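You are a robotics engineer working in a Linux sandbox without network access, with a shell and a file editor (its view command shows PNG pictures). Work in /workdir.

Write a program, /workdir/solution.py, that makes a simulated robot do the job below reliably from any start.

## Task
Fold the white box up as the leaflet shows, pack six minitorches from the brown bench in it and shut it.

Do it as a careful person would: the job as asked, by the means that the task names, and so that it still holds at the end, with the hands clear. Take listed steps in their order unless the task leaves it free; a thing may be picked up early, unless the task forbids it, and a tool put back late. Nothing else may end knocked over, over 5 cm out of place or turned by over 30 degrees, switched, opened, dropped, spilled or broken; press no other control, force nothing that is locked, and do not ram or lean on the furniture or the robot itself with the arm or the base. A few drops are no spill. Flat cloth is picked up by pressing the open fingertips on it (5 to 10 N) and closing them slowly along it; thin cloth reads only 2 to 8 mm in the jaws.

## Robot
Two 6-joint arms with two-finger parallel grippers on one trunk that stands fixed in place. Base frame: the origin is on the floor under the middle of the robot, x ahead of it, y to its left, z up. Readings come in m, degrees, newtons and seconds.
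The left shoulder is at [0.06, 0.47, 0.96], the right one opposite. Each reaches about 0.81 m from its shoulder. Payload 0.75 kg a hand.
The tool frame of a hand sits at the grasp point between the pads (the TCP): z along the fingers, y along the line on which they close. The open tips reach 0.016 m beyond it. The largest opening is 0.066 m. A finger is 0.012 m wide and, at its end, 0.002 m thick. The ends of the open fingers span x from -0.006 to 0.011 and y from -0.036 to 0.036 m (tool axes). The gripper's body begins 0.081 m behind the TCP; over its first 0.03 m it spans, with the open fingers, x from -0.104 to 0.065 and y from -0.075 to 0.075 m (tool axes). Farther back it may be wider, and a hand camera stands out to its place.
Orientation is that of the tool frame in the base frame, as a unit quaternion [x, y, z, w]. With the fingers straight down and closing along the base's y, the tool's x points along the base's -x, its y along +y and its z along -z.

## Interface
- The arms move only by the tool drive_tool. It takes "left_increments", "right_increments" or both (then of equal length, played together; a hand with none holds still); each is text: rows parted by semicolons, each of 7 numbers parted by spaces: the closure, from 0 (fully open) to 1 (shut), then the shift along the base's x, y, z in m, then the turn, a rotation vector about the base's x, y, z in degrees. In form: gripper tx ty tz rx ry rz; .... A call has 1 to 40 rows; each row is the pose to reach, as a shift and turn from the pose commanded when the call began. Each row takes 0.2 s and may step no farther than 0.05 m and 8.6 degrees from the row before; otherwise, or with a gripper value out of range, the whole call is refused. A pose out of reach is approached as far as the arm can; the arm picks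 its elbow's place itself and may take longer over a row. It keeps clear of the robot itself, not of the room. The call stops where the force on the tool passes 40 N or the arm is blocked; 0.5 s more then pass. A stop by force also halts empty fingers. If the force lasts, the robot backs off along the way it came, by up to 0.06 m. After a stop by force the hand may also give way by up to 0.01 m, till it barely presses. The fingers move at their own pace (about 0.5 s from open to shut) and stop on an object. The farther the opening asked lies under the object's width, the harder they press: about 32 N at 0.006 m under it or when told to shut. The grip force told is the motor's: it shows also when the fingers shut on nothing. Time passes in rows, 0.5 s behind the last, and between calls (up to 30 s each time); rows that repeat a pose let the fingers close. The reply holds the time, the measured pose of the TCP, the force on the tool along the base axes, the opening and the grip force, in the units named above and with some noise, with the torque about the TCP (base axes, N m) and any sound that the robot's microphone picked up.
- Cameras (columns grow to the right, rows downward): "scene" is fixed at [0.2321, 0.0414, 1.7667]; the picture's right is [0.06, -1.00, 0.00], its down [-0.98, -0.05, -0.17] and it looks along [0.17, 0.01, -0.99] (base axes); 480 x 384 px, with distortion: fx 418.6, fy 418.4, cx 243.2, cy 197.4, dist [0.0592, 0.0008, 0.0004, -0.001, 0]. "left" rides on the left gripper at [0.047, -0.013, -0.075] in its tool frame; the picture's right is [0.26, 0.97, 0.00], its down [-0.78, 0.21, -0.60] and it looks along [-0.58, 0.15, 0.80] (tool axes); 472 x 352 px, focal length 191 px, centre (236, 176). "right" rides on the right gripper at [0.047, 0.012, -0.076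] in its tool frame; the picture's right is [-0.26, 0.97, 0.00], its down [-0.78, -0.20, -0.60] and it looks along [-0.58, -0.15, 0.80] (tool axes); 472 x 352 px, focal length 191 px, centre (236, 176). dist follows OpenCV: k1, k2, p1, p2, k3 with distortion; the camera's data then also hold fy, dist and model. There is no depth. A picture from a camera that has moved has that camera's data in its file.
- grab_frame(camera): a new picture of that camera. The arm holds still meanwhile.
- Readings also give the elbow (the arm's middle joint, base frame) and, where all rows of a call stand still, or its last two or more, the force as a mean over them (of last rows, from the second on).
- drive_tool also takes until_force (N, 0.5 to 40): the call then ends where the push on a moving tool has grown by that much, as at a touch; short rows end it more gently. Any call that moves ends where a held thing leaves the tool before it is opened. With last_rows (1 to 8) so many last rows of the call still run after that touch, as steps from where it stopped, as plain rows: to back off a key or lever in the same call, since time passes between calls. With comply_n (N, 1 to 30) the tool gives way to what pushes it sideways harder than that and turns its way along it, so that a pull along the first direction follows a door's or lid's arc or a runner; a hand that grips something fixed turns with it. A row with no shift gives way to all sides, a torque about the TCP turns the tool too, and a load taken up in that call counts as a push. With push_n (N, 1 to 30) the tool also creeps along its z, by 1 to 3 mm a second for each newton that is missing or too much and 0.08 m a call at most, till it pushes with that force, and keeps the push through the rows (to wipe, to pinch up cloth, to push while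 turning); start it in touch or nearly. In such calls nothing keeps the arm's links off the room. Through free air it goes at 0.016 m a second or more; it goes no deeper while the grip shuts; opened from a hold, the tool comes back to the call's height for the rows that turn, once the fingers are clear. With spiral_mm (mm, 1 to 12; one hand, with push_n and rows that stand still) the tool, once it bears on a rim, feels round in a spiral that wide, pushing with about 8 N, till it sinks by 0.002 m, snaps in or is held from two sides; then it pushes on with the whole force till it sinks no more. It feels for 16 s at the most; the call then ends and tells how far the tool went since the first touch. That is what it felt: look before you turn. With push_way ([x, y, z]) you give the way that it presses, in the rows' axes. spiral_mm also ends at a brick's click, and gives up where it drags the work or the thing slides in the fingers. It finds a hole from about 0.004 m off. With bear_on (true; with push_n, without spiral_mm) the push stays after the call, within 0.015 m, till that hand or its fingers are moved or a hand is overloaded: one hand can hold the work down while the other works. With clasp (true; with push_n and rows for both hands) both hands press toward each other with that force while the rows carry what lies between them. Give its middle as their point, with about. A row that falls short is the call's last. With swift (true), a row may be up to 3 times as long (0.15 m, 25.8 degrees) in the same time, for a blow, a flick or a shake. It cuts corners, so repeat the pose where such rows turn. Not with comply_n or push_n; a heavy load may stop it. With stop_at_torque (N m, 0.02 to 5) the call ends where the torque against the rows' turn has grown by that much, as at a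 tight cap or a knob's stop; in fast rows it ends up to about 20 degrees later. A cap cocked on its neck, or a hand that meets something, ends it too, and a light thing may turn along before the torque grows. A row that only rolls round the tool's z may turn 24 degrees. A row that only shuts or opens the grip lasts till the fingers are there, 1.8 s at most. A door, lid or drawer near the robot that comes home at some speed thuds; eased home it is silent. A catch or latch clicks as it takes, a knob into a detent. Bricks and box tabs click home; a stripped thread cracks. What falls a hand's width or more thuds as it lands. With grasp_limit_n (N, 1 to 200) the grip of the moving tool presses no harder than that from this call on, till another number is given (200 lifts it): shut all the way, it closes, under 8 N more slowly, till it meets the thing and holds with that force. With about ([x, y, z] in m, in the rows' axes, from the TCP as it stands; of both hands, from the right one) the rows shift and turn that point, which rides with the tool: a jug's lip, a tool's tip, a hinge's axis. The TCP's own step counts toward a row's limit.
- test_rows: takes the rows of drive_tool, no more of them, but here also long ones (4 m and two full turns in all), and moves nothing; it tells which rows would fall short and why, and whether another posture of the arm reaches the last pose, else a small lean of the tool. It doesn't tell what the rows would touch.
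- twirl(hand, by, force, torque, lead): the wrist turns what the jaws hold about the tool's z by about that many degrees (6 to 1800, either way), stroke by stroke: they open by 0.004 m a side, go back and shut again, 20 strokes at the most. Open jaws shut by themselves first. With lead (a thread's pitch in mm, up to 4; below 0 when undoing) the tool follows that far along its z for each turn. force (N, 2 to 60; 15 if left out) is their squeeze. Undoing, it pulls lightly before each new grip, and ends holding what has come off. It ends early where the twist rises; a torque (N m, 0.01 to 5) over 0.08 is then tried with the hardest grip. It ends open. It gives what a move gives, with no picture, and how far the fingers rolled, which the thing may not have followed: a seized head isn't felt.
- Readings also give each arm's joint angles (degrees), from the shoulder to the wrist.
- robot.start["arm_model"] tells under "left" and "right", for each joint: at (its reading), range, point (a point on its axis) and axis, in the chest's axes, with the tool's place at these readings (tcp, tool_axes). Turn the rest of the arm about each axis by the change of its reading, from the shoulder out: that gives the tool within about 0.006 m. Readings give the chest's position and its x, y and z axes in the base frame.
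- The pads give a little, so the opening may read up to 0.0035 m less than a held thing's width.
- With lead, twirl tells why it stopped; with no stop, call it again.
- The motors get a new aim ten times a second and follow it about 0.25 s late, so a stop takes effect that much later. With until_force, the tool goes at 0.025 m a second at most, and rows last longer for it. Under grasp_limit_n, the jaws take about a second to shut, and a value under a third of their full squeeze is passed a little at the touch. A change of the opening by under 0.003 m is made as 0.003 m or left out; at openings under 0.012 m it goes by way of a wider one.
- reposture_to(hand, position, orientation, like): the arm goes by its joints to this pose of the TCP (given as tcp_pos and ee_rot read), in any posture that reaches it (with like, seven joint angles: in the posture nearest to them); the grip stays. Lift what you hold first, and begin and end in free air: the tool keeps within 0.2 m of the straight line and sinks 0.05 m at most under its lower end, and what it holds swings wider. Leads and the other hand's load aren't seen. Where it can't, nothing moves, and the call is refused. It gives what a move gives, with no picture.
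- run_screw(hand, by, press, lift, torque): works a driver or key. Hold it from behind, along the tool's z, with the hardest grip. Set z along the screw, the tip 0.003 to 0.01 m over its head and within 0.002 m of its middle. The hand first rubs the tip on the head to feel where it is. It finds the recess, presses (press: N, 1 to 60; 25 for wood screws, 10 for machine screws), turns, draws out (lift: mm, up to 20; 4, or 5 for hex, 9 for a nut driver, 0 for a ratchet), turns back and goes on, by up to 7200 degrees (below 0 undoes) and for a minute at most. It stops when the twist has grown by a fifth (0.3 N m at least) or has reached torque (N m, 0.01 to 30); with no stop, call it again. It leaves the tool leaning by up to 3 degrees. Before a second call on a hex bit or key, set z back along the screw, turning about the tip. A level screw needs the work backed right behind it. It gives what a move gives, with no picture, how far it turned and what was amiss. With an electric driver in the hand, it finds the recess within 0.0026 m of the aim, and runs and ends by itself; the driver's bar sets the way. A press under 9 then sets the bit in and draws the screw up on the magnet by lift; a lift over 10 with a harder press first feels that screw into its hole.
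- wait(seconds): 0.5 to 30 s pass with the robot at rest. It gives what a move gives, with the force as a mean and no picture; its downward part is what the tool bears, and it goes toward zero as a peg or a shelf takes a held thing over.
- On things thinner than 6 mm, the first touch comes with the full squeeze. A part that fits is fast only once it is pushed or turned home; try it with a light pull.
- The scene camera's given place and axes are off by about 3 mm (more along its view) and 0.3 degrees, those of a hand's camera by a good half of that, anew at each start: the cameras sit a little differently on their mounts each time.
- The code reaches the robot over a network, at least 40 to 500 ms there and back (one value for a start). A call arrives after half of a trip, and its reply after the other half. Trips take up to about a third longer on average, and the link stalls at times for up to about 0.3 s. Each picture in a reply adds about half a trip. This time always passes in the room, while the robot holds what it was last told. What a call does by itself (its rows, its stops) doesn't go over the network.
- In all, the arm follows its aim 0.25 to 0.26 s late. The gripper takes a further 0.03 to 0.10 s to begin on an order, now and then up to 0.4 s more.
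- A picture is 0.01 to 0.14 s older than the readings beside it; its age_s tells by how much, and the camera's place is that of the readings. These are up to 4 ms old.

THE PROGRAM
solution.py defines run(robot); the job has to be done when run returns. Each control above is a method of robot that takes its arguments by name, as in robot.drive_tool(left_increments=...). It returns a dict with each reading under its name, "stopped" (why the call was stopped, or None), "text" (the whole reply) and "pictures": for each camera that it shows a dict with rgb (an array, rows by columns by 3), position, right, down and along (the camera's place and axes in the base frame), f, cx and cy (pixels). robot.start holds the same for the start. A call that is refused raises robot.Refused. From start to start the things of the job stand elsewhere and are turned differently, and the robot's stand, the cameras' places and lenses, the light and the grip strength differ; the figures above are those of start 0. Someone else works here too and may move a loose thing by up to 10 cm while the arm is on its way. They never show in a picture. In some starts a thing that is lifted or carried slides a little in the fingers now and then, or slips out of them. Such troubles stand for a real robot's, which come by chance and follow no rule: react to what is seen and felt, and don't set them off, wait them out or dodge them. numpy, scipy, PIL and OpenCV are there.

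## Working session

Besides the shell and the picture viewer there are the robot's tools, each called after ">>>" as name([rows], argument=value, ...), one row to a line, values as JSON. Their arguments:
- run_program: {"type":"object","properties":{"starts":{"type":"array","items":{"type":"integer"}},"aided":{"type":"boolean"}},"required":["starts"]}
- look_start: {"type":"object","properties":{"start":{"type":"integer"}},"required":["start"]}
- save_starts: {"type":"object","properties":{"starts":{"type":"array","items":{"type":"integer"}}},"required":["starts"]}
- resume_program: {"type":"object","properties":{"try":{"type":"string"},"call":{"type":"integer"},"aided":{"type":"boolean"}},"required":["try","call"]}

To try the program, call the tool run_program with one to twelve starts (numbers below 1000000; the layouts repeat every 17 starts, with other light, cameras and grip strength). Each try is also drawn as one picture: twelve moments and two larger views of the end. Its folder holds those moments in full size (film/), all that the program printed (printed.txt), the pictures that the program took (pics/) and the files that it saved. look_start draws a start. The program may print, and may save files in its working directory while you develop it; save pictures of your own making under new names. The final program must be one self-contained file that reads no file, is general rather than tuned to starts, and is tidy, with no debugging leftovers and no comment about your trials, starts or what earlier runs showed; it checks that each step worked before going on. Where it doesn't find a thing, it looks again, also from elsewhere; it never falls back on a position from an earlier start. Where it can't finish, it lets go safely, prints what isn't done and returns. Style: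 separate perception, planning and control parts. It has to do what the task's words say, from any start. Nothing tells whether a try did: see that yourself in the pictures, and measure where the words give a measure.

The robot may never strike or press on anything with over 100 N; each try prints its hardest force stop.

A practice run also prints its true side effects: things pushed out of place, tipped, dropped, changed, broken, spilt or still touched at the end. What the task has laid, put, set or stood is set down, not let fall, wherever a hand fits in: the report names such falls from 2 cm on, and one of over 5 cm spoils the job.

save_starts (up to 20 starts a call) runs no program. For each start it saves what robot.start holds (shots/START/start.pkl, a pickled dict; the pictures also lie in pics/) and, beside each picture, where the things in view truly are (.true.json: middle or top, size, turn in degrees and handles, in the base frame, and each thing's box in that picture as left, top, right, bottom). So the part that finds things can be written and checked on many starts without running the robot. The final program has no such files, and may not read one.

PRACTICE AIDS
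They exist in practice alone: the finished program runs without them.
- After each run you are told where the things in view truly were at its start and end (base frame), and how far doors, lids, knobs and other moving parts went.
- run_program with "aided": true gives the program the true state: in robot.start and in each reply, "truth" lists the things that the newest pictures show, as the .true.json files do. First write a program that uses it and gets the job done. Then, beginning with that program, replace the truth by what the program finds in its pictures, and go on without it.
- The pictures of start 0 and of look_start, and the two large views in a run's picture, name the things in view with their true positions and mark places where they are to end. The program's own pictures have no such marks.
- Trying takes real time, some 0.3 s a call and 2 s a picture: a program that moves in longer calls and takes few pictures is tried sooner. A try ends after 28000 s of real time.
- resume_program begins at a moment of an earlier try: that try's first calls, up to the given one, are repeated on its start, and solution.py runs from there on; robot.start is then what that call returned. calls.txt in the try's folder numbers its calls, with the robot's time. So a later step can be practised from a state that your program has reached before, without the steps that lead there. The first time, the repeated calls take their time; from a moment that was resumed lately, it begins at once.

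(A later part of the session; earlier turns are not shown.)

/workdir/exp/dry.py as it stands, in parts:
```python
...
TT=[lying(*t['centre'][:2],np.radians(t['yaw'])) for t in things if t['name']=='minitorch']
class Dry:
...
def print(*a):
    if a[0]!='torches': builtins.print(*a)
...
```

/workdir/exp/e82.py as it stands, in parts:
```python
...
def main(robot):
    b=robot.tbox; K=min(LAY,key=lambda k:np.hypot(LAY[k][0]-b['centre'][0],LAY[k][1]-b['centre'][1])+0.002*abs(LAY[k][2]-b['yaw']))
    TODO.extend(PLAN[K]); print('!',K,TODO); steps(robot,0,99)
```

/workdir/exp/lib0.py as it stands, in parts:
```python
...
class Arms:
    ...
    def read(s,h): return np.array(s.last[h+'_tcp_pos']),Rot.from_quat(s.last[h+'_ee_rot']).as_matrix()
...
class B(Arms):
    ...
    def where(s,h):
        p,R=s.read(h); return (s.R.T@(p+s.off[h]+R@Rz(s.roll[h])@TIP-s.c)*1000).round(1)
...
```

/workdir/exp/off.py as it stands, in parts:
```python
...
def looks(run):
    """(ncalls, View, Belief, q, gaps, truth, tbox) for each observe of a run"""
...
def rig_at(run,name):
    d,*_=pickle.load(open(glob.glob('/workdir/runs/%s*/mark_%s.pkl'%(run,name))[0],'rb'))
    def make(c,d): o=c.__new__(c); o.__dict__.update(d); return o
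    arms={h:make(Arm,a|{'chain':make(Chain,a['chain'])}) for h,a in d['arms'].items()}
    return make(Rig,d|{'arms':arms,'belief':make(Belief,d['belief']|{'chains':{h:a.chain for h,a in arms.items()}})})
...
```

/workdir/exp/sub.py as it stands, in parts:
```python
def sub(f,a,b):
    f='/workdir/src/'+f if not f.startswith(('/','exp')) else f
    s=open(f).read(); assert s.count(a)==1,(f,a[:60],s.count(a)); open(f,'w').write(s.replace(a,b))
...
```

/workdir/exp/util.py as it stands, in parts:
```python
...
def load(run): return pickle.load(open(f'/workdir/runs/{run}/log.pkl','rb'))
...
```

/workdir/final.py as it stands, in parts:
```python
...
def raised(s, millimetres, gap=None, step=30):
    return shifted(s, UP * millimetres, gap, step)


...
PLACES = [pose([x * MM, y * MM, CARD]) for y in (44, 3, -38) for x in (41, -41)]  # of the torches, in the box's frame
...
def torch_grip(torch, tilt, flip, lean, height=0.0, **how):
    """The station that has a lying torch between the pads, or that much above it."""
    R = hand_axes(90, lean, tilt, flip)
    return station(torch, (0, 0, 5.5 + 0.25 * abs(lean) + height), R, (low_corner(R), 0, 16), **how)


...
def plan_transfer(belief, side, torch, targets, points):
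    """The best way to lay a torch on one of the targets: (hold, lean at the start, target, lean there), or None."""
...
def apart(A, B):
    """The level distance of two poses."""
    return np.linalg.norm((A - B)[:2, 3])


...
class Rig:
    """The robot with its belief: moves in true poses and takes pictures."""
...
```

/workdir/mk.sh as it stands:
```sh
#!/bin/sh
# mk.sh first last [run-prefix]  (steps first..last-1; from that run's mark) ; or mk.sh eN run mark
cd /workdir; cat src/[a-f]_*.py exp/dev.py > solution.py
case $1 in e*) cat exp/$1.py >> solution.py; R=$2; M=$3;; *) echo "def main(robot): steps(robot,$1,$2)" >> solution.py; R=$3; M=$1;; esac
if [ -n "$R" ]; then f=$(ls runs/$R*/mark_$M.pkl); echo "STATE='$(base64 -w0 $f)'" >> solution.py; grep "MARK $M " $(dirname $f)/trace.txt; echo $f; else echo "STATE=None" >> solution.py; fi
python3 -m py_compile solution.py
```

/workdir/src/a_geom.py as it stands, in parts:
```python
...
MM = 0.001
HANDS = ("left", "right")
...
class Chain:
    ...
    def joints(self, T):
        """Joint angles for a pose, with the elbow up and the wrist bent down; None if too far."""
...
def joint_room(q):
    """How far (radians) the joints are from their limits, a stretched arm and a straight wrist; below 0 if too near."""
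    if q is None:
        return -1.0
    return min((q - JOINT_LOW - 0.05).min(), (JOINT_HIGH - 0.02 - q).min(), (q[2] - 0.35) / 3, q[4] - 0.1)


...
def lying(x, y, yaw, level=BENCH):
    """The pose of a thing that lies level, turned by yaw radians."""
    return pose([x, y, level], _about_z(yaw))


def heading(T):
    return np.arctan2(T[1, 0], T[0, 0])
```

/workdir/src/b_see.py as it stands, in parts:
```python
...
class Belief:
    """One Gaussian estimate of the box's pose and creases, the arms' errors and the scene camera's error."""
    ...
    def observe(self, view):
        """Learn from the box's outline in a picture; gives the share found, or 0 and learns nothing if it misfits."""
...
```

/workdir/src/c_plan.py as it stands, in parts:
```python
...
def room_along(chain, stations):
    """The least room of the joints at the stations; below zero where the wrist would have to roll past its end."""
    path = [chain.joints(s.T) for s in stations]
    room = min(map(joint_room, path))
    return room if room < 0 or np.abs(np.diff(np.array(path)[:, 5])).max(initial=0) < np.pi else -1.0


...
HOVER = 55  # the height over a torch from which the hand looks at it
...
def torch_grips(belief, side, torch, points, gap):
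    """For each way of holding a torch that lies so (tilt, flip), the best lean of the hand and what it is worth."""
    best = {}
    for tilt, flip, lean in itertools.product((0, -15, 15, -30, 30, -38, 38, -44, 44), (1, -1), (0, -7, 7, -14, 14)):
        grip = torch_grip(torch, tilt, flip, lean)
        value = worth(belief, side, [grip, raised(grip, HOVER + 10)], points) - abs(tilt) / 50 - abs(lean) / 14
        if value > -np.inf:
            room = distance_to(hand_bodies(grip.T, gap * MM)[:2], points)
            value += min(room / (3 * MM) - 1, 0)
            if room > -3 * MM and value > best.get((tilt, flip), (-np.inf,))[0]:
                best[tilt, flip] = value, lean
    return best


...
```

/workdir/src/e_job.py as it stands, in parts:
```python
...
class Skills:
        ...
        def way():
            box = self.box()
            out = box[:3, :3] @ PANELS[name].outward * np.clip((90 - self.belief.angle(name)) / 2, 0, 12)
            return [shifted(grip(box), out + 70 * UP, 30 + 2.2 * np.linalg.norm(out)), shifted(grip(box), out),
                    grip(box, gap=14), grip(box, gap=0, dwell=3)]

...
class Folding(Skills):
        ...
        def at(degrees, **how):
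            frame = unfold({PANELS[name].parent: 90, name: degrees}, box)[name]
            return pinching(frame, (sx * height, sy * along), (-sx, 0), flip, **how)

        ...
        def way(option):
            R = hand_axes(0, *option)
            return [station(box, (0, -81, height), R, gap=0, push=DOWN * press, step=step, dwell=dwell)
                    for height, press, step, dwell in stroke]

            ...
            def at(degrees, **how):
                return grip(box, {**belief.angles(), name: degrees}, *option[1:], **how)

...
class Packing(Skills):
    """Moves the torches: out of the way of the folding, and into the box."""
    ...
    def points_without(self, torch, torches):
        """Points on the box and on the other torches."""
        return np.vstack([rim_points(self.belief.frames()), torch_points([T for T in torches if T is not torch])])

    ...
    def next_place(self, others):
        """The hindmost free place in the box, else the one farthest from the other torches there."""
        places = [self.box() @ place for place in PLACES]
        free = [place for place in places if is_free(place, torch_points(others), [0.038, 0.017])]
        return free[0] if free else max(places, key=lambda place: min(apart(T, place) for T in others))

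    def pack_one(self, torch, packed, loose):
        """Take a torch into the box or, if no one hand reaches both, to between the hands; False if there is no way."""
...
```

```bash
cd /workdir; cat exp/dry.py; cat exp/chk.py; grep -n "room_along" src/*.py
```

```text
# dry run of the current solution.py with an ideal robot: python3 exp/dry.py [start] [-v]
import sys,builtins,pickle,json
exec(open('/workdir/solution.py').read())
K=int(sys.argv[1]) if len(sys.argv)>1 and sys.argv[1].isdigit() else 0; V='-v' in sys.argv
things=json.load(open(f'/workdir/shots/{K}/pics/000_scene.true.json'))['things']
TB=[t for t in things if t['name']=='white box'][0]
TT=[lying(*t['centre'][:2],np.radians(t['yaw'])) for t in things if t['name']=='minitorch']
class Dry:
    Refused=type('Refused',(Exception,),{}); start=pickle.load(open(f'/workdir/shots/{K}/start.pkl','rb')); t=0
import hashlib; HH=hashlib.md5()
far=[0,None]; where=['']
def dry_play(self,tracks,**o):
    n=max(len(r) for r in tracks.values()); dry_play.rows+=n+3; self.reply=dict(self.reply); self.reply["text"]="click"; self.reply['left_grasp_force']=0
    worst=9; HH.update(repr([(h,[np.round(np.r_[q,g,p,pt],5).tolist() for q,g,p,pt in r]) for h,r in tracks.items()]+[o]).encode())
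    for k in range(0,n,2):
        qs={h:(tracks[h][min(k,len(tracks[h])-1)][:2] if h in tracks else (self.arms[h].q,self.arms[h].gap)) for h in HANDS}
        b={h:arm_bodies(self.arms[h].chain,q,self.belief.tool(h,q),g) for h,(q,g) in qs.items()}
        worst=min(worst,clearance(b['left'][2:7],body_points(b['right'][:7])),clearance(b['right'][2:7],body_points(b['left'][:7])))
        if '-c' in sys.argv:
            for i in range(7):
                for j in range(7):
                    d=max(b[A][m][0].distance(carry(inverse(b[A][m][1]),body_points([b[C][o_]],0.004))).min() for A,m,C,o_ in (('left',i,'right',j),('right',j,'left',i)))
                    if d<0.012: builtins.print('     pair',where[0],k,i,j,round(d*1000))
        P=body_points(b['left'][:6]+b['right'][:6]); P=P[(P[:,2]<BENCH+0.275)&(P[:,1]>-0.02)]
        if len(P): far[0]=max(far[0],(P[:,0]-0.36*(P[:,2]-BENCH)).max())
    if worst<0.012: builtins.print('   CLEARANCE %.0f'%(worst*1000),where[0],list(tracks))
    for side,rows in tracks.items():
        a=self.arms[side]; last=a.chain.tool(a.goal)
        for q,g,p,pt in rows:
            T=a.chain.tool(q)
            if np.linalg.norm(T[:3,3]-last[:3,3])>0.047 or angle_between(T,last)>8.3 or np.abs(q-a.goal).max()>0.5: builtins.print('BIG STEP',where[0],side,np.degrees(q-a.goal))
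            last=T; a.q=a.goal=q; a.asked_gap=g; a.gap=max(g,0.0023); a.push=p
        if V: builtins.print('  ',side,len(rows),'rows to',np.round(carry(self.tool(side),TIP)*1000),'q',np.degrees(a.q).round())
dry_play.rows=0
def anchor(s,side,T): s.arms[side].q=s.arms[side].chain.joints(T); s.arms[side].restart(T)
Rig.play=dry_play; Rig.error=lambda s,h: np.zeros(3); Rig.anchor=anchor
class FV:
    def __init__(s,n): s.name=n
Rig.picture=lambda s,c: FV(c)
def follow(B,*a):
    if len(B.states)>1:
        st=B.states[0]
        if list(st)[0] in SIDES: st={list(st)[0]:30}
        if st.get('lid')==45: st=B.states[1]
        if st.get('back')==38: st={'back':34,'lid':0}
        B.expect(st,2)
    return True
Belief.follow=Belief.observe=follow
def search(B,*a): B.place_box(lying(*TB['centre'][:2],np.radians(TB['yaw']))); return True
Belief.search=search
Packing.torches_in=lambda s,v: [(T.copy(),True) for T in TT]
_pick=Packing.pick; _lay=Packing.lay
def pick(s,side,torch,*a):
    _pick(s,side,torch,*a); k=min(range(len(TT)),key=lambda k:np.linalg.norm((TT[k]-torch)[:2,3])); del TT[k]; s.rig.go(side,torch_grip(torch,*a[0],a[1],gap=28)); return torch
def lay(s,side,target,*a): _lay(s,side,target,*a); TT.append(lying(*target[:2,3],heading(target))); builtins.print('   laid',side,np.round(target[:2,3]*1000),a)
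Packing.pick=pick; Packing.lay=lay
Skills.check_grip=lambda *a:None
def tell(j,t):
    where[0]=t
    if V: builtins.print(t)
Skills.tell=tell
def mark(rig,n): builtins.print('      far %.0f time %.0f'%(far[0]*1000,dry_play.rows*0.2)); far[0]=0
def print(*a):
    if a[0]!='torches': builtins.print(*a)
main(Dry())
builtins.print('HASH',HH.hexdigest())
# chk.py runprefix... : final truth of the parts, the torches in the box, mishaps; montage of the last scene pictures
import sys,glob,pickle,re,numpy as np,cv2
ims=[]
for d in sorted(sum([glob.glob('/workdir/runs/%s*'%a) for a in sys.argv[1:]],[])):
    try: log=pickle.load(open(d+'/log.pkl','rb'))
    except Exception: log=[]
    ang={}; torches=[]; box=None
    for kind,k,r in log:
        if kind=='note' or 'truth' not in r: continue
        t=[x for x in r['truth'] if x['name']=='minitorch']
        for x in r['truth']:
            if x['name']=='white box': box=x
            elif x['name'].startswith('white box') and 'now' in x: ang[x['name'][10:]]=x['now']
        if len(t)==6 and box:
            a=np.radians(box['yaw']); R=np.array([[np.cos(a),np.sin(a)],[-np.sin(a),np.cos(a)]])
            torches=[(*(R@(np.array(x['centre'][:2])-box['centre'][:2])*1000),(x['centre'][2]-0.74)*1000) for x in t]
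    inside=sum(abs(x)<70 and abs(y)<70 and z<15 for x,y,z in torches)
    print(d[-13:],'in',inside,' '.join('%s%.0f'%(''.join(w[0] for w in n.split()),ang[n]) for n in('back wall','lid','lid flap','left lid wing','right lid wing') if n in ang), [l.strip()[:70] for l in open(d+'/printed.txt') if l.startswith(('A mis','Not','Giv','TROU'))])
    f=sorted(glob.glob(d+'/pics/*_left.png'),key=lambda p:int(re.findall(r'(\d+)_left',p)[0]))[-1]
    im=cv2.resize(cv2.imread(f)[:230,60:380],(320,230)); cv2.putText(im,d.split('start')[1],(5,220),0,0.7,(0,255,255),2); ims.append(im)
while len(ims)%4: ims.append(ims[0]*0)
cv2.imwrite('/workdir/v/a.png',np.vstack([np.hstack(ims[k:k+4]) for k in range(0,len(ims),4)]))
src/c_plan.py:78:def room_along(chain, stations):
src/c_plan.py:87:    joints = min(room_along(belief.chains[side], stations), 0.25)
src/c_plan.py:345:            if room_along(belief.chains[side], way) > 0.03:
src/e_job.py:48:        return max(FLIPS, key=lambda flip: room_along(self.belief.chains[side], way(flip)))
```

```bash
cd /workdir; ls runs/*/mark_13.pkl | wc -l; ls runs/*/mark_13.pkl | tail -45 | tr '\n' ' '; cat > exp/t90.py <<'E'
exec(open('/workdir/exp/off.py').read())
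rig=rig_at('079_start9','13'); B=rig.belief
box=B.box(); T=box@lying(0.192,-0.146,np.radians(32),0)
print(T[:3,3])
for tilt in (0,-15,-30,-38,-44):
  for flip in (1,-1):
    g=torch_grip(T,tilt,flip,0); st=[g,raised(g,55),raised(g,65)]
    print(tilt,flip,[round(joint_room(B.chains['right'].joints(s.T)),3) for s in st],[round(joint_room(B.joints('right',s.T)),3) for s in st])
E
python3 exp/t90.py
```

```text
55
runs/066_start7/mark_13.pkl runs/066_start8/mark_13.pkl runs/067_start17/mark_13.pkl runs/067_start18/mark_13.pkl runs/067_start2/mark_13.pkl runs/067_start20/mark_13.pkl runs/067_start21/mark_13.pkl runs/067_start22/mark_13.pkl runs/067_start24/mark_13.pkl runs/067_start25/mark_13.pkl runs/067_start26/mark_13.pkl runs/067_start30/mark_13.pkl runs/067_start32/mark_13.pkl runs/067_start33/mark_13.pkl runs/068_start8/mark_13.pkl runs/069_start23/mark_13.pkl runs/069_start27/mark_13.pkl runs/069_start28/mark_13.pkl runs/069_start29/mark_13.pkl runs/069_start31/mark_13.pkl runs/069_start34/mark_13.pkl runs/069_start35/mark_13.pkl runs/069_start37/mark_13.pkl runs/069_start39/mark_13.pkl runs/069_start41/mark_13.pkl runs/069_start49/mark_13.pkl runs/069_start50/mark_13.pkl runs/070_start100/mark_13.pkl runs/070_start101/mark_13.pkl runs/070_start102/mark_13.pkl runs/070_start103/mark_13.pkl runs/070_start104/mark_13.pkl runs/070_start105/mark_13.pkl runs/070_start106/mark_13.pkl runs/070_start107/mark_13.pkl runs/070_start108/mark_13.pkl runs/070_start109/mark_13.pkl runs/070_start110/mark_13.pkl runs/070_start111/mark_13.pkl runs/079_start10/mark_13.pkl runs/079_start11/mark_13.pkl runs/079_start5/mark_13.pkl runs/079_start6/mark_13.pkl runs/079_start7/mark_13.pkl runs/079_start9/mark_13.pkl [ 0.53 -0.03  0.74]
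0 1 [-1.0, -1.0, -1.0] [-1.0, -1.0, -1.0]
0 -1 [-1.0, -1.0, -1.0] [-1.0, -1.0, -1.0]
-15 1 [np.float64(0.001), np.float64(0.056), np.float64(0.05)] [np.float64(-0.038), np.float64(0.025), np.float64(0.015)]
-15 -1 [np.float64(0.035), np.float64(0.084), np.float64(0.079)] [np.float64(0.008), np.float64(0.04), np.float64(0.039)]
-30 1 [np.float64(0.23), np.float64(0.249), np.float64(0.247)] [np.float64(0.217), np.float64(0.239), np.float64(0.237)]
-30 -1 [np.float64(0.24), np.float64(0.257), np.float64(0.25)] [np.float64(0.216), np.float64(0.178), np.float64(0.171)]
-38 1 [np.float64(0.248), np.float64(0.308), np.float64(0.307)] [np.float64(0.269), np.float64(0.299), np.float64(0.298)]
-38 -1 [np.float64(0.234), np.float64(0.316), np.float64(0.315)] [np.float64(0.264), np.float64(0.308), np.float64(0.307)]
-44 1 [np.float64(0.13), np.float64(0.196), np.float64(0.211)] [np.float64(0.152), np.float64(0.221), np.float64(0.237)]
-44 -1 [np.float64(0.122), np.float64(0.185), np.float64(0.2)] [np.float64(0.147), np.float64(0.211), np.float64(0.227)]
```

```bash
cd /workdir; sed -n 168,182p runs/079_start9/trace.txt | cut -c1-150; cat > exp/t90.py <<'E'
exec(open('/workdir/exp/off.py').read())
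L=looks('079_start9'); n,v,B,q,gaps,truth,tbox=[l for l in L if l[0]>312][0]
rig=rig_at('079_start9','13'); rig.belief=B
box=B.box()
loose=[box@lying(x*MM,y*MM,np.radians(a),0) for x,y,a in [(192, -146, 32), (180, -288, 3), (78, -205, 15), (72, -294, 23), (-32, -245, -10)]]
packed=[box@PLACES[0]]
P=Packing(rig)
for torch in sorted(loose,key=lambda T: apart(T,box@PLACES[0]))[:2]:
    pts=P.points_without(torch,packed+loose); place=P.next_place(packed)
    for side in HANDS:
        plan=plan_transfer(B,side,torch,[place],pts)
        print(torch[:2,3],side,plan and (plan[0],plan[1],plan[3]))
        if plan:
            for T,l in ((torch,plan[1]),(plan[2],plan[3])):
                st=[torch_grip(T,*plan[0],l,h) for h in (0,24,55,70)]
                print([round(joint_room(B.chains[side].joints(s.T)),3) for s in st],[round(joint_room(B.joints(side,s.T)),3) for s in st])
E
python3 exp/t90.py
```

```text
#311 875s laid l[39 45  7] e[-2  1  0] g36.5/0 F4 | 342 122 741 y-1 t0 front89 ridge87 inner92 NS89 FS90 back31 NBE91 FBE91
  see#314 left ok 0.75 x3  d(-6 0 0) back30 lid2/1 flap69/69 NBE93/91 NW92/90 FBE91 FW90
torches [(42, 45, 0), (192, -146, 32), (180, -288, 3), (78, -205, 15), (72, -294, 23), (-32, -245, -10)]
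A mishap (pack six torches): the right hand cannot reach [ 0.5 -0.   0.8].
  see#323 left ok 0.77 x1  d(-6 -0 0) back30/31 lid2/1 flap70/69 NBE93/91 NW92/90 FBE91/91 FW89/90
  see#325 left ok 0.74 x1  d(-6 -0 0) back29 lid2/1 flap70/69 NBE93/91 NW92/90 FBE91 FW90
torches [(42, 45, 0), (193, -146, 32), (181, -288, 3), (78, -204, 15), (72, -294, 23), (-32, -245, -11)]
A mishap (pack six torches): the right hand cannot reach [ 0.5 -0.   0.8].
  see#334 left ok 0.78 x0  d(-7 1 0) back29/31 lid3/1 flap70/69 NBE93/91 NW92/90 FBE90/91 FW89/90
  see#336 left ok 0.76 x2  d(-6 0 0) back29 lid3/1 flap70/69 NBE93/91 NW92/90 FBE90 FW89
torches [(42, 45, 0), (193, -147, 32), (181, -289, 3), (79, -205, 15), (73, -294, 23), (-32, -245, -11)]
A mishap (pack six torches): the right hand cannot reach [ 0.5 -0.   0.8].
  see#345 left ok 0.75 x0  d(-6 -0 0) back29/31 lid3/1 flap70/69 NBE93/91 NW92/90 FBE90/91 FW89/90
  see#347 left ok 0.76 x1  d(-6 -0 0) back29 lid3/1 flap70/69 NBE93/91 NW92/90 FBE90 FW90
torches [(42, 45, 0), (192, -146, 32), (180, -288, 3), (78, -205, 15), (72, -294, 23), (-33, -245, -10)]
[ 0.53 -0.03] left None
[ 0.53 -0.03] right None
[ 0.41 -0.08] left None
[ 0.41 -0.08] right None
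```

```bash
cd /workdir; cat > exp/t90.py <<'E'
exec(open('/workdir/exp/off.py').read())
L=looks('079_start9')
for n,v,B,q,gaps,truth,tbox in [l for l in L if l[0]>312][:4]:
  rig=rig_at('079_start9','13'); rig.belief=B; B.observe(v)
  box=B.box()
  loose=[box@lying(x*MM,y*MM,np.radians(a),0) for x,y,a in [(192, -146, 32), (180, -288, 3), (78, -205, 15), (72, -294, 23), (-32, -245, -10)]]
  packed=[box@PLACES[0]]
  P=Packing(rig)
  def transfer(side,torch,plan):
    print(torch[:2,3],side,plan and (plan[0],plan[1],plan[3]),plan[2][:2,3],np.degrees(heading(plan[2])))
    for T,l in ((torch,plan[1]),(plan[2],plan[3])):
        st=[torch_grip(T,*plan[0],l,h) for h in (0,24,55,70)]
        print([float(round(joint_room(B.chains[side].joints(s.T)),3)) for s in st],[float(round(joint_room(B.joints(side,s.T)),3)) for s in st], np.degrees(B.chains[side].joints(st[2].T)))
  P.transfer=transfer; P.fly=lambda *a:None
  torch=sorted(loose,key=lambda T: apart(T,box@PLACES[0]))[0]
  P.pack_one(torch,packed,loose)
E
python3 exp/t90.py
```

```text
[ 0.53 -0.03] right ((-15, 1), 7, 0) [ 0.3  -0.05] 0.0
[0.041, 0.079, 0.086, 0.077] [0.01, 0.048, 0.062, 0.052] [42.15 62.16 34.79  4.17 67.02 10.68]
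[0.419, 0.418, 0.414, 0.411] [0.412, 0.412, 0.407, 0.404] [ 65.51  32.98  91.21 -17.68  50.84  76.14]
[ 0.53 -0.03] right ((-15, 1), 7, 0) [ 0.3  -0.05] 0.0
[0.045, 0.083, 0.089, 0.081] [0.015, 0.053, 0.066, 0.056] [42.16 61.92 35.28  4.16 66.78 10.72]
[0.419, 0.418, 0.414, 0.411] [0.412, 0.412, 0.407, 0.404] [ 65.51  32.98  91.21 -17.68  50.84  76.14]
[ 0.53 -0.03] right ((-15, 1), 7, 0) [ 0.3  -0.05] 0.0
[0.044, 0.082, 0.088, 0.08] [0.014, 0.052, 0.065, 0.055] [42.15 61.95 35.21  4.17 66.81 10.67]
[0.419, 0.418, 0.414, 0.411] [0.412, 0.412, 0.408, 0.404] [ 65.51  32.98  91.21 -17.68  50.84  76.14]
[ 0.53 -0.03] right ((-15, 1), 7, 0) [ 0.3  -0.05] 0.0
[0.044, 0.082, 0.088, 0.08] [0.015, 0.052, 0.065, 0.056] [42.25 61.94 35.23  4.11 66.79 10.88]
[0.419, 0.418, 0.414, 0.411] [0.412, 0.412, 0.408, 0.404] [ 65.51  32.98  91.21 -17.68  50.84  76.14]
```

```bash
cd /workdir; cp -r src src_old7; cat > exp/dry2.py <<'E'
# dry run with the arm errors of a run: python3 exp/dry2.py RUN
import sys,pickle,glob
RUN=sys.argv[1]; K0=int(RUN.split('start')[1])%17
src=open('/workdir/exp/dry.py').read().replace("main(Dry())","pass").replace("builtins.print('HASH',HH.hexdigest())","")
sys.argv=['x',str(K0)]
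exec(src)
d=pickle.load(open('/workdir/runs/%s/mark_13.pkl'%RUN,'rb'))[0]
X=d['belief']['x']; AT=d['belief']['at']
Dry.start=pickle.load(open('/workdir/runs/%s/log.pkl'%RUN,'rb'))[0][2]
_init=Belief.__init__
def init(B,ch):
    _init(B,ch)
    for k in AT:
        if k.startswith(HANDS) and 'local' not in k: B.x[B.at[k]]=X[AT[k]]
Belief.__init__=init
OUT=[]
_choose=choose
def choose(belief,side,options,stations_of,points,cost=lambda o:0.0):
    o=_choose(belief,side,options,stations_of,points,cost); st=stations_of(o)
    OUT.append('%s:%d/%d'%(sys._getframe(1).f_code.co_name[:7],1000*min(joint_room(belief.chains[side].joints(s.T)) for s in st),1000*min(joint_room(belief.joints(side,s.T)) for s in st)))
    return o
LOW=[9,'']
_solve=Rig.solve
def solve(s,side,T):
    q=_solve(s,side,T)
    if joint_room(q)<LOW[0]: LOW[:]=joint_room(q),where[0]
    return q
Rig.solve=solve
def mark(rig,n):
    if LOW[0]<0.04: OUT.append('[%d LOW %d %s]'%(int(n)-1 if n.isdigit() else 14,LOW[0]*1000,LOW[1]))
    LOW[0]=9
def print(*a):
    if str(a[0]).startswith(('A mis','Not')): OUT.append(a[0][:90])
def lay(s,side,target,*a): _lay(s,side,target,*a); TT.append(lying(*target[:2,3],heading(target)))
Packing.lay=lay
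try: main(Dry())
except Trouble as e: OUT.append('TROUBLE %s'%e)
builtins.print(RUN,*[o for o in OUT if ':' not in o or ' ' in o or min(map(int,o.split(':')[1].split('/')))<75])
E
./mk.sh 0 99; time python3 exp/dry2.py 079_start9
```

```text
   CLEARANCE 8 let go ['right']
   CLEARANCE 8 let go ['right']
079_start9 Not yet done: roll the inner wall in. A mishap (pack six torches): the right hand cannot reach [ 0.5 -0.   0.8]. A mishap (pack six torches): the right hand cannot reach [ 0.5 -0.   0.8]. A mishap (pack six torches): the right hand cannot reach [ 0.5 -0.   0.8]. A mishap (pack six torches): the right hand cannot reach [ 0.5 -0.   0.8]. A mishap (pack six torches): the right hand cannot reach [ 0.5 -0.   0.8]. A mishap (pack six torches): the right hand cannot reach [ 0.5 -0.   0.8]. TROUBLE it did not work in 6 tries
real	0m23.663s
user	0m23.757s
sys	0m0.084s
```

```bash
cd /workdir; sed -i 's/self.reply\["text"\]="click";/self.clicks+=1;/' exp/dry.py; ls runs/0{69,70,79}*/mark_13.pkl | cut -d/ -f2 | OMP_NUM_THREADS=1 OPENBLAS_NUM_THREADS=1 xargs -P2 -n1 python3 exp/dry2.py 2>&1 | grep -v CLEARANCE | cut -c1-260
```

```text
069_start27
069_start23
069_start28
069_start29
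069_start31
069_start34
069_start35
069_start37
069_start39
069_start41
069_start49
069_start50
070_start100
070_start101
070_start102
070_start103
070_start104
070_start106
070_start105
070_start107 [13 LOW 33 carried]
070_start108
070_start109
070_start110
079_start10
070_start111 A mishap (pack six torches): the right hand cannot reach [ 0.5 -0.   0.8]. A mishap (pack six torches): the right hand cannot reach [ 0.5 -0.   0.8]. A mishap (pack six torches): the right hand cannot reach [ 0.5 -0.   0.8]. A mishap (pack six tor
079_start11
079_start5 [13 LOW 32 carried]
079_start6
079_start7
079_start9 A mishap (pack six torches): the right hand cannot reach [ 0.5 -0.   0.8]. A mishap (pack six torches): the right hand cannot reach [ 0.5 -0.   0.8]. A mishap (pack six torches): the right hand cannot reach [ 0.5 -0.   0.8]. A mishap (pack six torch
```

```bash
cd /workdir; python3 - <<'E'
exec(open('exp/sub.py').read())
sub('c_plan.py','''def room_along(chain, stations):''','''def room_along(belief, side, stations):''')
sub('c_plan.py','''    path = [chain.joints(s.T) for s in stations]
''','''    path = [belief.joints(side, s.T) for s in stations]
''')
sub('c_plan.py','''    joints = min(room_along(belief.chains[side], stations), 0.25)
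    if joints < 0.04:''','''    joints = min(room_along(belief, side, stations), 0.25)
    if joints < 0.06:''')
sub('c_plan.py','room_along(belief.chains[side], way) > 0.03','room_along(belief, side, way) > 0.04')
sub('c_plan.py','raised(grip, HOVER + 10)','raised(grip, HOVER + 15)')
sub('e_job.py','room_along(self.belief.chains[side], way(flip))','room_along(self.belief, side, way(flip))')
E
./mk.sh 0 99; time (ls runs/0{69,70,79}*/mark_13.pkl | cut -d/ -f2 | OMP_NUM_THREADS=1 OPENBLAS_NUM_THREADS=1 xargs -P2 -n1 python3 exp/dry2.py 2>&1 | grep -v CLEARANCE | cut -c1-260 | tr '\n' ';')
```

```text
Still running in the background as job /tmp/bash_jobs.1000/b8a5657c2fdc (pid 13446).
```

```bash
cd /workdir; sed -n 239,362p runs/079_start9/trace.txt | cut -c1-200 | grep -v "see#.*scene" | head -110
```

```text
STEP 14 shut the box 1288s
  see#493 right ok 0.82 x3  d(-5 -0 0) back30 lid2/1 flap70/69 NBE90 NW91/90 FBE91 FW91/90
#494 1303s horn l[ -2 336 129] e[-1  1 -1] g0.0/25 F4 r[  0 -83  35] e[ 0 -1 -3] g20.5/1 F5 | 342 121 741 y-1 t0 front89 ridge87 inner92 NS89 FS90 flap69 FBE91
#495 1311s up l[ 3 77 69] e[ 3 -2  3] g65.7/1 F5 r[ -1 -82  32] e[-1 -2 -6] g20.1/1 F4 | 342 119 741 y-1 t0 front89 ridge87 inner92 back90 lid38 NBE91 FBE91 FW90
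#497 1316s behind l[ 2 70 59] e[ 1  3 -1] g65.4/0 F5 r[   0 -147  136] e[0 0 0] g63.8/0 F-5 | 342 119 741 y-1 t0 ridge87 back91 NW90 flap69 lid52 NBE91 FBE91 FW90
#498 1320s low l[ 0 68 59] e[ 0  1 -2] g65.4/0 F3 r[  1 -79  84] e[1 1 1] g63.8/0 F1 | 342 119 741 y-1 t0 front89 ridge87 inner92 back90 flap70 lid71 NBE91 FBE91
#500 1323s pushed l[ 0 68 59] e[ 0  1 -2] g65.7/0 F4 r[  1 -54  83] e[1 1 1] g25.1/1 F1 | 341 122 741 y-1 t0 front89 ridge87 inner92 back86 flap117 lid78 NBE89 FBE89
A mishap (shut the box): injected at pushed.
  see#505 left ok 0.74 x1 [0.74, 0.01, 0.57, 0.39, 0.5, 0.55] d(-5 -1 0) back43/50 lid51/42 flap70/70 NBE90/89 NW91/90 FBE91/89 FW91/90
  see#512 right ok 0.68 x2  d(-5 -1 0) back50/50 lid43/42 flap70/70 NBE90/89 NW94/90 FBE91/89 FW91/90
  see#512 left ok 0.74 x1  d(-5 -1 0) back50/50 lid43/42 flap70/70 NBE90/89 NW93/90 FBE91/89 FW91/90
  see#512 right ok 0.69 x2  d(-5 -1 0) back50/50 lid43/42 flap70/70 NBE90/89 NW93/90 FBE91/89 FW91/90
  see#512 left ok 0.72 x1  d(-5 -1 0) back50/50 lid42/42 flap70/70 NBE90/89 NW93/90 FBE91/89 FW91/90
  see#512 right ok 0.67 x2  d(-5 -1 0) back50/50 lid43/42 flap70/70 NBE90/89 NW94/90 FBE91/89 FW91/90
  see#512 left ok 0.74 x1  d(-5 -1 0) back50/50 lid43/42 flap70/70 NBE90/89 NW94/90 FBE91/89 FW91/90
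  see#512 right ok 0.69 x8  d(-5 -1 1) back52/50 lid41/42 flap70/70 NBE90/89 NW93/90 FBE91/89 FW92/90
  see#512 left ok 0.68 x3  d(-5 -1 1) back50/50 lid43/42 flap70/70 NBE90/89 NW93/90 FBE91/89 FW91/90
  see#512 right BAD 0.57 x149  d(-5 -1 0) back49/50 lid15/42 flap70/70 NBE90/89 NW91/90 FBE91/89 FW91/90
  see#512 left BAD 0.36 x1  d(-5 -1 0) back49/50 lid15/42 flap70/70 NBE90/89 NW91/90 FBE91/89 FW91/90
  see#512 right BAD 0.38 x1  d(-5 -1 0) back86/50 lid82/42 flap70/70 NBE90/89 NW91/90 FBE91/89 FW91/90
  see#512 left BAD 0.43 x0  d(-5 -1 0) back86/50 lid82/42 flap70/70 NBE90/89 NW91/90 FBE91/89 FW91/90
  see#512 right BAD 0.37 x0  d(-5 -1 0) back97/50 lid95/42 flap70/70 NBE90/89 NW90/90 FBE91/89 FW91/90
  see#512 left BAD 0.53 x0  d(-5 -1 0) back97/50 lid95/42 flap70/70 NBE90/89 NW90/90 FBE91/89 FW91/90
  see#512 right ok 0.68 x2  d(-5 -1 0) back50/50 lid43/42 flap70/70 NBE90/89 NW94/90 FBE91/89 FW91/90
  see#512 left ok 0.74 x1  d(-5 -1 0) back50/50 lid43/42 flap70/70 NBE90/89 NW93/90 FBE91/89 FW91/90
  see#515 right ok 0.94 x0  d(-5 -1 0) back50/50 lid42/42 flap70 NBE90 NW93/90 FBE91/89 FW91/90
#516 1381s horn l[  1 165  73] e[ 1  2 -1] g0.0/26 F3 r[ -1 -83  36] e[-1 -1 -3] g20.1/1 F5 | 342 121 741 y-1 t0 front89 ridge87 inner92 back50 NW90 lid42 FBE89 FW90
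#517 1384s up l[13 91 57] e[13 22 -4] g62.7/0 F-2 r[ 10 -92  31] e[ 10 -12  -7] g20.9/4 F7 | 354 110 761 y-2 t13 front90 ridge87 inner92 FS89 back91 lid38 NBE110 FBE110
#519 1388s behind l[ 0 69 60] e[ 0  1 -1] g64.2/0 F-6 r[   0 -148  137] e[ 0 -1  1] g64.6/0 F-5 | 340 81 741 y-1 t0 front89 ridge86 back72 flap60 lid51 NBE91 FBE91 FW90
#520 1392s low l[ 2 70 60] e[2 3 0] g63.8/0 F-4 r[  3 -82  82] e[ 3 -1 -1] g64.2/0 F2 | 344 76 741 y0 t0 front89 ridge86 inner93 back63 flap109 lid58 NBE91 FBE91
#522 1396s pushed l[ 2 68 62] e[2 1 1] g63.8/0 F-2 r[ -5 -49  84] e[-5  5  2] g25.1/0 F-1 | 344 76 741 y0 t0 front89 ridge86 inner93 back66 flap75 lid53 NBE91 FBE91
#523 1398s in l[ 2 68 62] e[2 1 1] g63.8/0 F-2 r[ -5 -53  68] e[-5  4  0] g22.0/0 F3 | 344 76 741 y0 t0 front89 ridge86 inner93 back66 flap75 lid53 NBE91 FBE91
#525 1404s pressed l[ 3 68 62] e[3 1 1] g63.8/0 F-1 r[  2 -90  44] e[ 2 -1 -1] g51.3/0 F8 | 344 75 741 y0 t0 front89 ridge86 inner93 FS89 back59 lid63 NBE91 FBE91
  see#530 left ok 0.71 x2 [0.47, 0.2, 0.71, 0.2, 0.2] d(-6 49 0) back50/50 lid60/43 flap71/75 NBE90/91 NW93/90 FBE91 FW91/90
  see#533 right BAD 0.45 x20  d(-6 49 0) back50 lid60/43 flap71/75 NBE90 NW93/90 FBE91 FW91
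  see#533 right ok 0.65 x27  d(-4 17 0) back55 lid45/43 flap71/75 NBE90 NW92/90 FBE91 FW89
  see#536 left BAD 0.48 x139  d(-4 17 0) back55/50 lid45/43 flap71/75 NBE90/91 NW92/90 FBE91/91 FW89/90
  see#536 left ok 0.75 x8  d(-5 -0 1) back51/50 lid43/43 flap71/75 NBE90/91 NW91/90 FBE91/91 FW88/90
Not yet done: shut the box.
  see#543 right ok 0.67 x3  d(-4 -0 1) back51/50 lid44/43 flap72/75 NBE90/91 NW93/90 FBE91/91 FW92/90
  see#543 left ok 0.76 x1  d(-4 -0 1) back51/50 lid43/43 flap73/75 NBE90/91 NW93/90 FBE91/91 FW92/90
  see#543 right BAD 0.46 x1  d(-5 -0 1) back85/50 lid93/43 flap71/75 NBE90/91 NW91/90 FBE91/91 FW88/90
  see#543 left ok 0.82 x24  d(-5 -0 1) back51/50 lid125/43 flap71/75 NBE90/91 NW91/90 FBE91/91 FW89/90
  see#543 right ok 0.67 x3  d(-4 -0 1) back51/50 lid44/43 flap72/75 NBE90/91 NW93/90 FBE91/91 FW92/90
  see#543 left ok 0.77 x1  d(-4 -0 1) back51/50 lid43/43 flap73/75 NBE90/91 NW93/90 FBE91/91 FW92/90
  see#543 right ok 0.68 x2  d(-4 -0 1) back44/50 lid49/43 flap71/75 NBE90/91 NW92/90 FBE92/91 FW89/90
  see#543 left ok 0.76 x5  d(-4 -0 1) back50/50 lid43/43 flap71/75 NBE90/91 NW93/90 FBE92/91 FW92/90
  see#543 right ok 0.67 x4  d(-4 -0 1) back51/50 lid43/43 flap73/75 NBE90/91 NW93/90 FBE91/91 FW92/90
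  see#543 left ok 0.76 x1  d(-4 -0 1) back51/50 lid43/43 flap73/75 NBE90/91 NW93/90 FBE91/91 FW92/90
  see#543 right BAD 0.45 x53  d(-5 -0 1) back31/50 flap71/75 NBE90/91 NW91/90 FBE91/91 FW88/90
  see#543 left BAD 0.27 x1  d(-5 -0 1) back31/50 flap71/75 NBE90/91 NW91/90 FBE91/91 FW88/90
  see#543 right ok 0.67 x3  d(-4 -0 1) back51/50 lid44/43 flap72/75 NBE90/91 NW93/90 FBE91/91 FW92/90
  see#543 left ok 0.77 x1  d(-4 -0 1) back51/50 lid43/43 flap73/75 NBE90/91 NW93/90 FBE91/91 FW92/90
  see#546 right ok 0.77 x0  d(-4 -0 1) back51/50 lid43/43 flap72 NBE90 NW93/90 FBE91/91 FW92/90
#547 1473s horn l[  1 164  75] e[1 1 1] g0.0/24 F4 r[ -1 -82  36] e[-1 -1 -3] g19.8/0 F5 | 344 75 741 y0 t0 front89 ridge86 inner93 back50 NW90 lid42 FBE91 FW90
#548 1477s up l[14 90 59] e[14 21 -3] g62.7/0 F-2 r[ 11 -93  31] e[ 11 -12  -8] g20.9/4 F9 | 358 64 763 y-1 t14 front90 ridge86 inner93 FS89 back91 lid37 NBE98 FBE98
#550 1481s behind l[ 2 69 61] e[2 2 1] g63.8/0 F-3 r[  -1 -146  137] e[-1  0  0] g63.8/0 F-5 | 340 31 741 y1 t0 front89 ridge86 back68 flap62 lid50 NBE91 FBE91 FW90
#551 1485s low l[ 3 69 62] e[3 2 1] g63.8/0 F-2 r[  1 -81  83] e[ 1 -1  0] g63.8/0 F1 | 345 22 741 y3 t0 front89 ridge86 inner93 back64 flap79 lid47 NBE91 FBE91
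#553 1488s pushed l[ 3 69 63] e[3 1 2] g63.8/0 F-2 r[ -6 -48  83] e[-6  6  1] g27.0/0 F5 | 345 22 741 y3 t0 front89 ridge86 inner93 back63 flap75 lid48 NBE91 FBE91
#554 1490s in l[ 3 68 63] e[3 1 2] g63.8/0 F-2 r[ -5 -53  68] e[-5  4  0] g22.8/0 F3 | 345 22 741 y3 t0 front89 ridge86 inner93 NS89 back64 lid48 NBE91 FBE91
#556 1496s pressed l[ 3 68 63] e[3 0 3] g63.8/0 F-2 r[ -3 -94  36] e[ -3  -6 -10] g52.1/0 F5 | 345 19 741 y3 t0 front89 ridge86 inner93 NS89 back65 lid42 NBE91 FBE91
  see#561 left BAD 0.20 x1 [0.1, 0.07, 0.2, 0.07, 0.09] d(-5 55 -2) back88/50 lid92/42 flap72/75 NBE90/91 NW93/90 FBE91/91 FW92/90
  see#561 left ok 0.73 x1 [0.73, 0.07, 0.7, 0.09, 0.07] d(-7 35 -0) back92/50 lid92/42 flap72/75 NBE90/91 NW93/90 FBE91/91 FW92/90
  see#564 right BAD 0.12 x5  d(-7 35 -0) back92 lid92/42 flap72/75 NBE90 NW93/90 FBE91 FW92/90
  see#564 right BAD 0.41 x1  d(-7 35 -0) back92 lid92/42 flap72/75 NBE90 NW93/90 FBE91 FW92/90
  see#567 left BAD 0.44 x1  d(-7 35 -0) back92/50 lid92/42 flap72/75 NBE90/91 NW93/90 FBE91/91 FW92/90
  see#567 left BAD 0.44 x1  d(-7 35 -0) back92/50 lid92/42 flap72/75 NBE90/91 NW93/90 FBE91/91 FW92/90
  see#567 left BAD 0.44 x0  d(1 23 -0) back92/50 lid92/42 flap72/75 NBE90/91 NW93/90 FBE91/91 FW92/90
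  see#571 left ok 0.70 x6  d(0 8 0) back87/50 lid72/42 flap72/75 NBE90/91 NW93/90 FBE91/91 FW92/90
Not yet done: shut the box.
  see#578 right BAD 0.37 x7  d(0 8 0) back87/50 lid72/42 flap72/75 NBE90/91 NW93/90 FBE91/91 FW92/90
  see#578 left BAD 0.93 x85  d(0 8 0) back87/50 lid72/42 flap72/75 NBE90/91 NW93/90 FBE91/91 FW92/90
  see#578 right BAD 0.54 x13  d(0 8 0) back88/50 lid92/42 flap72/75 NBE90/91 NW93/90 FBE91/91 FW92/90
  see#578 left ok 0.89 x9  d(-2 9 0) back62/50 lid92/42 flap72/75 NBE90/91 NW93/90 FBE91/91 FW92/90
  see#578 right ok 0.78 x3  d(-3 1 0) back48/50 lid44/42 flap78/75 NBE90/91 NW93/90 FBE92/91 FW89/90
  see#578 left ok 0.88 x4  d(-3 1 0) back50/50 lid43/42 flap78/75 NBE90/91 NW93/90 FBE92/91 FW90/90
  see#578 right ok 0.77 x2  d(-3 1 0) back47/50 lid46/42 flap77/75 NBE90/91 NW92/90 FBE92/91 FW90/90
  see#578 left ok 0.88 x6  d(-3 1 0) back50/50 lid43/42 flap78/75 NBE90/91 NW92/90 FBE92/91 FW91/90
  see#578 right ok 0.77 x1  d(-4 1 0) back51/50 lid42/42 flap74/75 NBE90/91 NW93/90 FBE92/91 FW93/90
  see#578 left ok 0.89 x2  d(-4 1 0) back50/50 lid42/42 flap74/75 NBE90/91 NW93/90 FBE92/91 FW92/90
  see#578 right BAD 0.41 x69  d(0 8 0) back31/50 flap72/75 NBE90/91 NW93/90 FBE91/91 FW92/90
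  see#578 left BAD 0.28 x23  d(0 8 0) back31/50 flap72/75 NBE90/91 NW93/90 FBE91/91 FW92/90
  see#578 right ok 0.77 x1  d(-4 1 0) back51/50 lid42/42 flap74/75 NBE90/91 NW93/90 FBE92/91 FW93/90
  see#578 left ok 0.89 x2  d(-4 1 0) back50/50 lid42/42 flap74/75 NBE90/91 NW93/90 FBE92/91 FW92/90
  see#581 right ok 0.79 x2  d(-4 1 0) back50/50 lid42/42 flap74 NBE90 NW93/90 FBE92/91 FW93/90
#582 1577s horn l[  1 164  74] e[0 1 0] g0.0/26 F4 r[  0 -82  35] e[ 0 -1 -3] g20.5/1 F4 | 345 19 741 y3 t0 front89 ridge86 inner93 back49 NW90 lid42 FBE91 FW90
#583 1581s up l[15 89 57] e[15 19 -4] g62.3/0 F-1 r[ 13 -96  32] e[ 13 -15  -6] g21.7/4 F7 | 360 6 757 y2 t10 front90 ridge86 inner93 back91 flap74 lid39 NBE110 FBE110
#585 1585s behind l[ 0 69 59] e[ 0  2 -2] g63.8/0 F5 r[   1 -146  136] e[1 0 0] g64.2/0 F-5 | 353 8 741 y3 t0 ridge85 back82 NW90 flap74 lid60 NBE91 FBE91 FW90
#586 1589s low l[ 0 69 59] e[ 0  1 -2] g63.8/0 F3 r[  1 -80  83] e[1 0 1] g64.2/1 F4 | 353 8 741 y3 t0 front89 ridge85 inner94 back87 flap74 lid74 NBE90 FBE90
#588 1592s pushed l[ 1 69 58] e[ 1  1 -2] g63.8/1 F3 r[  0 -54  83] e[0 0 1] g25.1/1 F6 | 351 20 741 y3 t0 front89 ridge85 inner94 back86 flap119 lid79 NBE89 FBE89
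   #589 SAYS ['stopped in row 5 (right hand): the held thing left the tool; the commanded pose is now the measured one']
#590 1596s in l[ 1 69 58] e[ 1  1 -2] g63.8/0 F-2 r[  1 -56  70] e[1 1 2] g22.4/3 F-4 | 351 21 741 y3 t0 front89 ridge85 inner94 back86 flap119 lid83 NBE89 FBE89
#592 1601s pressed l[ 0 69 59] e[ 0  1 -2] g63.8/0 F-3 r[  0 -81  55] e[0 7 9] g52.8/1 F16 | 351 20 741 y3 t0 front89 ridge85 inner94 back87 flap90 lid89 NBE89 FBE89
  see#599 left ok 0.98 x1 [0.98, 0.25, 0.61, 0.54, 0.53] d(-7 -0 0) back87/87 lid86/88 flap74/90 NBE90/89 NW93/90 FBE92/89 FW93/90
  see#602 right ok 0.77 x3  d(-5 0 0) back87 lid89/88 flap74/90 NBE90 NW93/90 FBE92 FW93
  see#605 left ok 0.94 x1  d(-4 0 0) back87/87 lid89/88 flap74/90 NBE90 NW93/90 FBE92 FW93/90
MARK end 605
The end
```

```bash
cd /workdir; for d in runs/06[6-9]* runs/07[09]*; do [ -f $d/trace.txt ] && awk '/STEP 14/,0' $d/trace.txt | grep " pressed " | sed 's/.*r\[/r[/; s/|.*back/ back/; s/NBE.*//' | tr '\n' ' ' | sed "s#^#${d:5} #"; echo; done | grep "r\[" | cut -c1-200
```

```text
067_start17 r[ -2 -92  40] e[-2 -3 -6] g52.5/1 F5  back90 ridge86 inner93 flap88 lid92 FBE93 
067_start18 r[ -3 -92  40] e[-3 -4 -6] g52.1/1 F5  back90 inner92 flap88 lid92 FBE93 
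067_start2 r[ -3 -92  38] e[-3 -4 -7] g52.5/1 F4  back90 flap88 lid92 FBE93 
067_start20 r[ -3 -91  40] e[-3 -3 -5] g52.2/2 F6  back91 inner94 flap89 lid91 FBE93 
067_start21 r[ -3 -93  40] e[-3 -5 -6] g52.8/1 F5  back90 flap88 lid92 FBE93 
067_start24 r[ -3 -92  39] e[-3 -4 -7] g52.0/0 F5  back90  
067_start25 r[ -2 -91  41] e[-2 -3 -5] g52.2/0 F4  back89 flap88 lid92 FBE92 
067_start26 r[ -3 -92  39] e[-3 -4 -7] g51.8/0 F6  back90  
067_start30 r[ -2 -91  40] e[-2 -3 -6] g51.8/1 F5  back90  
067_start32 r[ -2 -92  40] e[-2 -3 -5] g52.2/0 F3  back90 inner94 flap88 lid92 FBE93 
067_start33 r[ -3 -92  39] e[-3 -4 -7] g52.4/1 F5  back90 inner94 flap88 lid92 FBE90 
068_start8 r[ -3 -93  38] e[-3 -4 -7] g52.5/0 F5  back91 inner93 flap89 lid92 FBE93 FFE90 
069_start23 r[ -2 -91  40] e[-2 -3 -5] g52.8/1 F5  back90 flap88 lid92 FBE93 
069_start27 r[ -3 -93  39] e[-3 -5 -7] g52.6/1 F5  back91 flap89 lid92 FBE92 r[ -3 -92  39] e[-3 -3 -6] g52.4/1 F6 | 343 123 741 y0 t0 NS90 front89 ridge87 inner92 NW89 flap86 lid94 FW89 
069_start28 r[ -3 -91  40] e[-3 -3 -6] g52.7/2 F5  back90 ridge86 inner93 flap88 lid92 FBE93 r[ -3 -91  40] e[-3 -3 -5] g53.0/0 F5 | 336 118 741 y0 t0 NS90 front89 ridge86 NW90 inner93 flap85 lid94 FW
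069_start29 r[ -3 -91  40] e[-3 -3 -5] g51.9/0 F4  back90 flap88  
069_start31 r[ -3 -92  39] e[-3 -4 -6] g52.6/1 F5  back91 flap89 lid91 FBE92 
069_start34 r[ -2 -93  40] e[-2 -4 -6] g52.1/1 F6  back90 front89 ridge86 inner93 flap88 lid92 FBE90 
069_start35 r[ -2 -91  40] e[-2 -3 -6] g52.8/1 F4  back90 flap89 lid92 FBE93 
069_start37 r[ -4 -92  39] e[-4 -4 -6] g52.0/1 F5  back90 inner92 flap88 lid92 FBE92 
069_start39 r[ -2 -90  40] e[-2 -2 -5] g52.1/1 F5  back90 FBE91 flap88 
069_start41 r[ -4 -93  40] e[-4 -5 -6] g52.4/1 F5  back90 inner92  
069_start49 r[ -3 -91  40] e[-3 -3 -6] g52.4/0 F3  back90 ridge86 inner93 flap88 lid92 FBE93 
069_start50 r[ -3 -92  40] e[-3 -3 -5] g52.1/0 F4  back90 front89 ridge86 inner93 flap88 lid92 FBE93 
070_start100 r[ -3 -92  39] e[-3 -4 -6] g52.6/1 F4  back90 front89 ridge88 lid92 flap88 inner92 FBE90 
070_start101 r[ -3 -91  40] e[-3 -3 -6] g52.4/1 F5  back90 flap88 lid92 FBE92 
070_start102 r[ -3 -91  40] e[-3 -3 -6] g52.4/0 F6  back90 flap88 lid92 FBE93 
070_start103 r[ -2 -91  40] e[-2 -3 -5] g52.2/0 F4  back90 ridge86 inner93 flap89 lid92 FBE93 
070_start104 r[ -3 -92  39] e[-3 -3 -7] g52.7/1 F5  back90 front89 inner92 ridge87 flap88 lid92 FBE90 
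070_start105 r[ -3 -91  40] e[-3 -3 -6] g52.6/1 F3  back90 front89 ridge87 inner92 flap88 lid92 FBE93 
070_start106 r[ -3 -92  39] e[-3 -4 -7] g52.3/1 F5  back90 ridge86 inner93 flap88 lid92 FBE93 
070_start107 r[ -3 -92  39] e[-3 -3 -6] g52.0/2 F5  back90 lid92 FBE93 flap88 
070_start108 r[ -4 -93  39] e[-4 -5 -7] g52.4/0 F4  back91 flap89 lid92 FBE94 
070_start109 r[ -3 -92  38] e[-3 -4 -7] g52.0/2 F4  back91  
070_start110 r[ -2 -90  41] e[-2 -2 -5] g52.1/1 F4  back90 flap89 lid92 FBE93 
070_start111 r[ -2 -92  40] e[-2 -3 -6] g52.0/1 F6  back90 flap89 lid92  
079_start10 r[ -2 -91  40] e[-2 -3 -5] g52.5/1 F5  back90 flap88 lid92 FBE90 
079_start11 r[ -3 -91  40] e[-3 -3 -6] g52.7/1 F5  back90 ridge86 inner93 flap89 lid92 FBE93 r[ -3 -91  39] e[-3 -3 -6] g53.3/1 F5  back88 ridge86 NW89 inner93 flap86 lid94 FS90 
079_start5 r[ -3 -93  40] e[-3 -4 -6] g52.0/0 F4  back90 FBE93 flap88 
079_start6 r[ -3 -91  40] e[-3 -3 -6] g52.8/1 F5  back90 flap88 lid92 FBE93 
079_start7 r[ -3 -91  39] e[-3 -3 -7] g52.8/1 F6  back91  
079_start9 r[  2 -90  44] e[ 2 -1 -1] g51.3/0 F8  back59 lid63  r[ -3 -94  36] e[ -3  -6 -10] g52.1/0 F5  back65 lid42  r[  0 -81  55] e[0 7 9] g52.8/1 F16  back87 flap90 lid89  
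```

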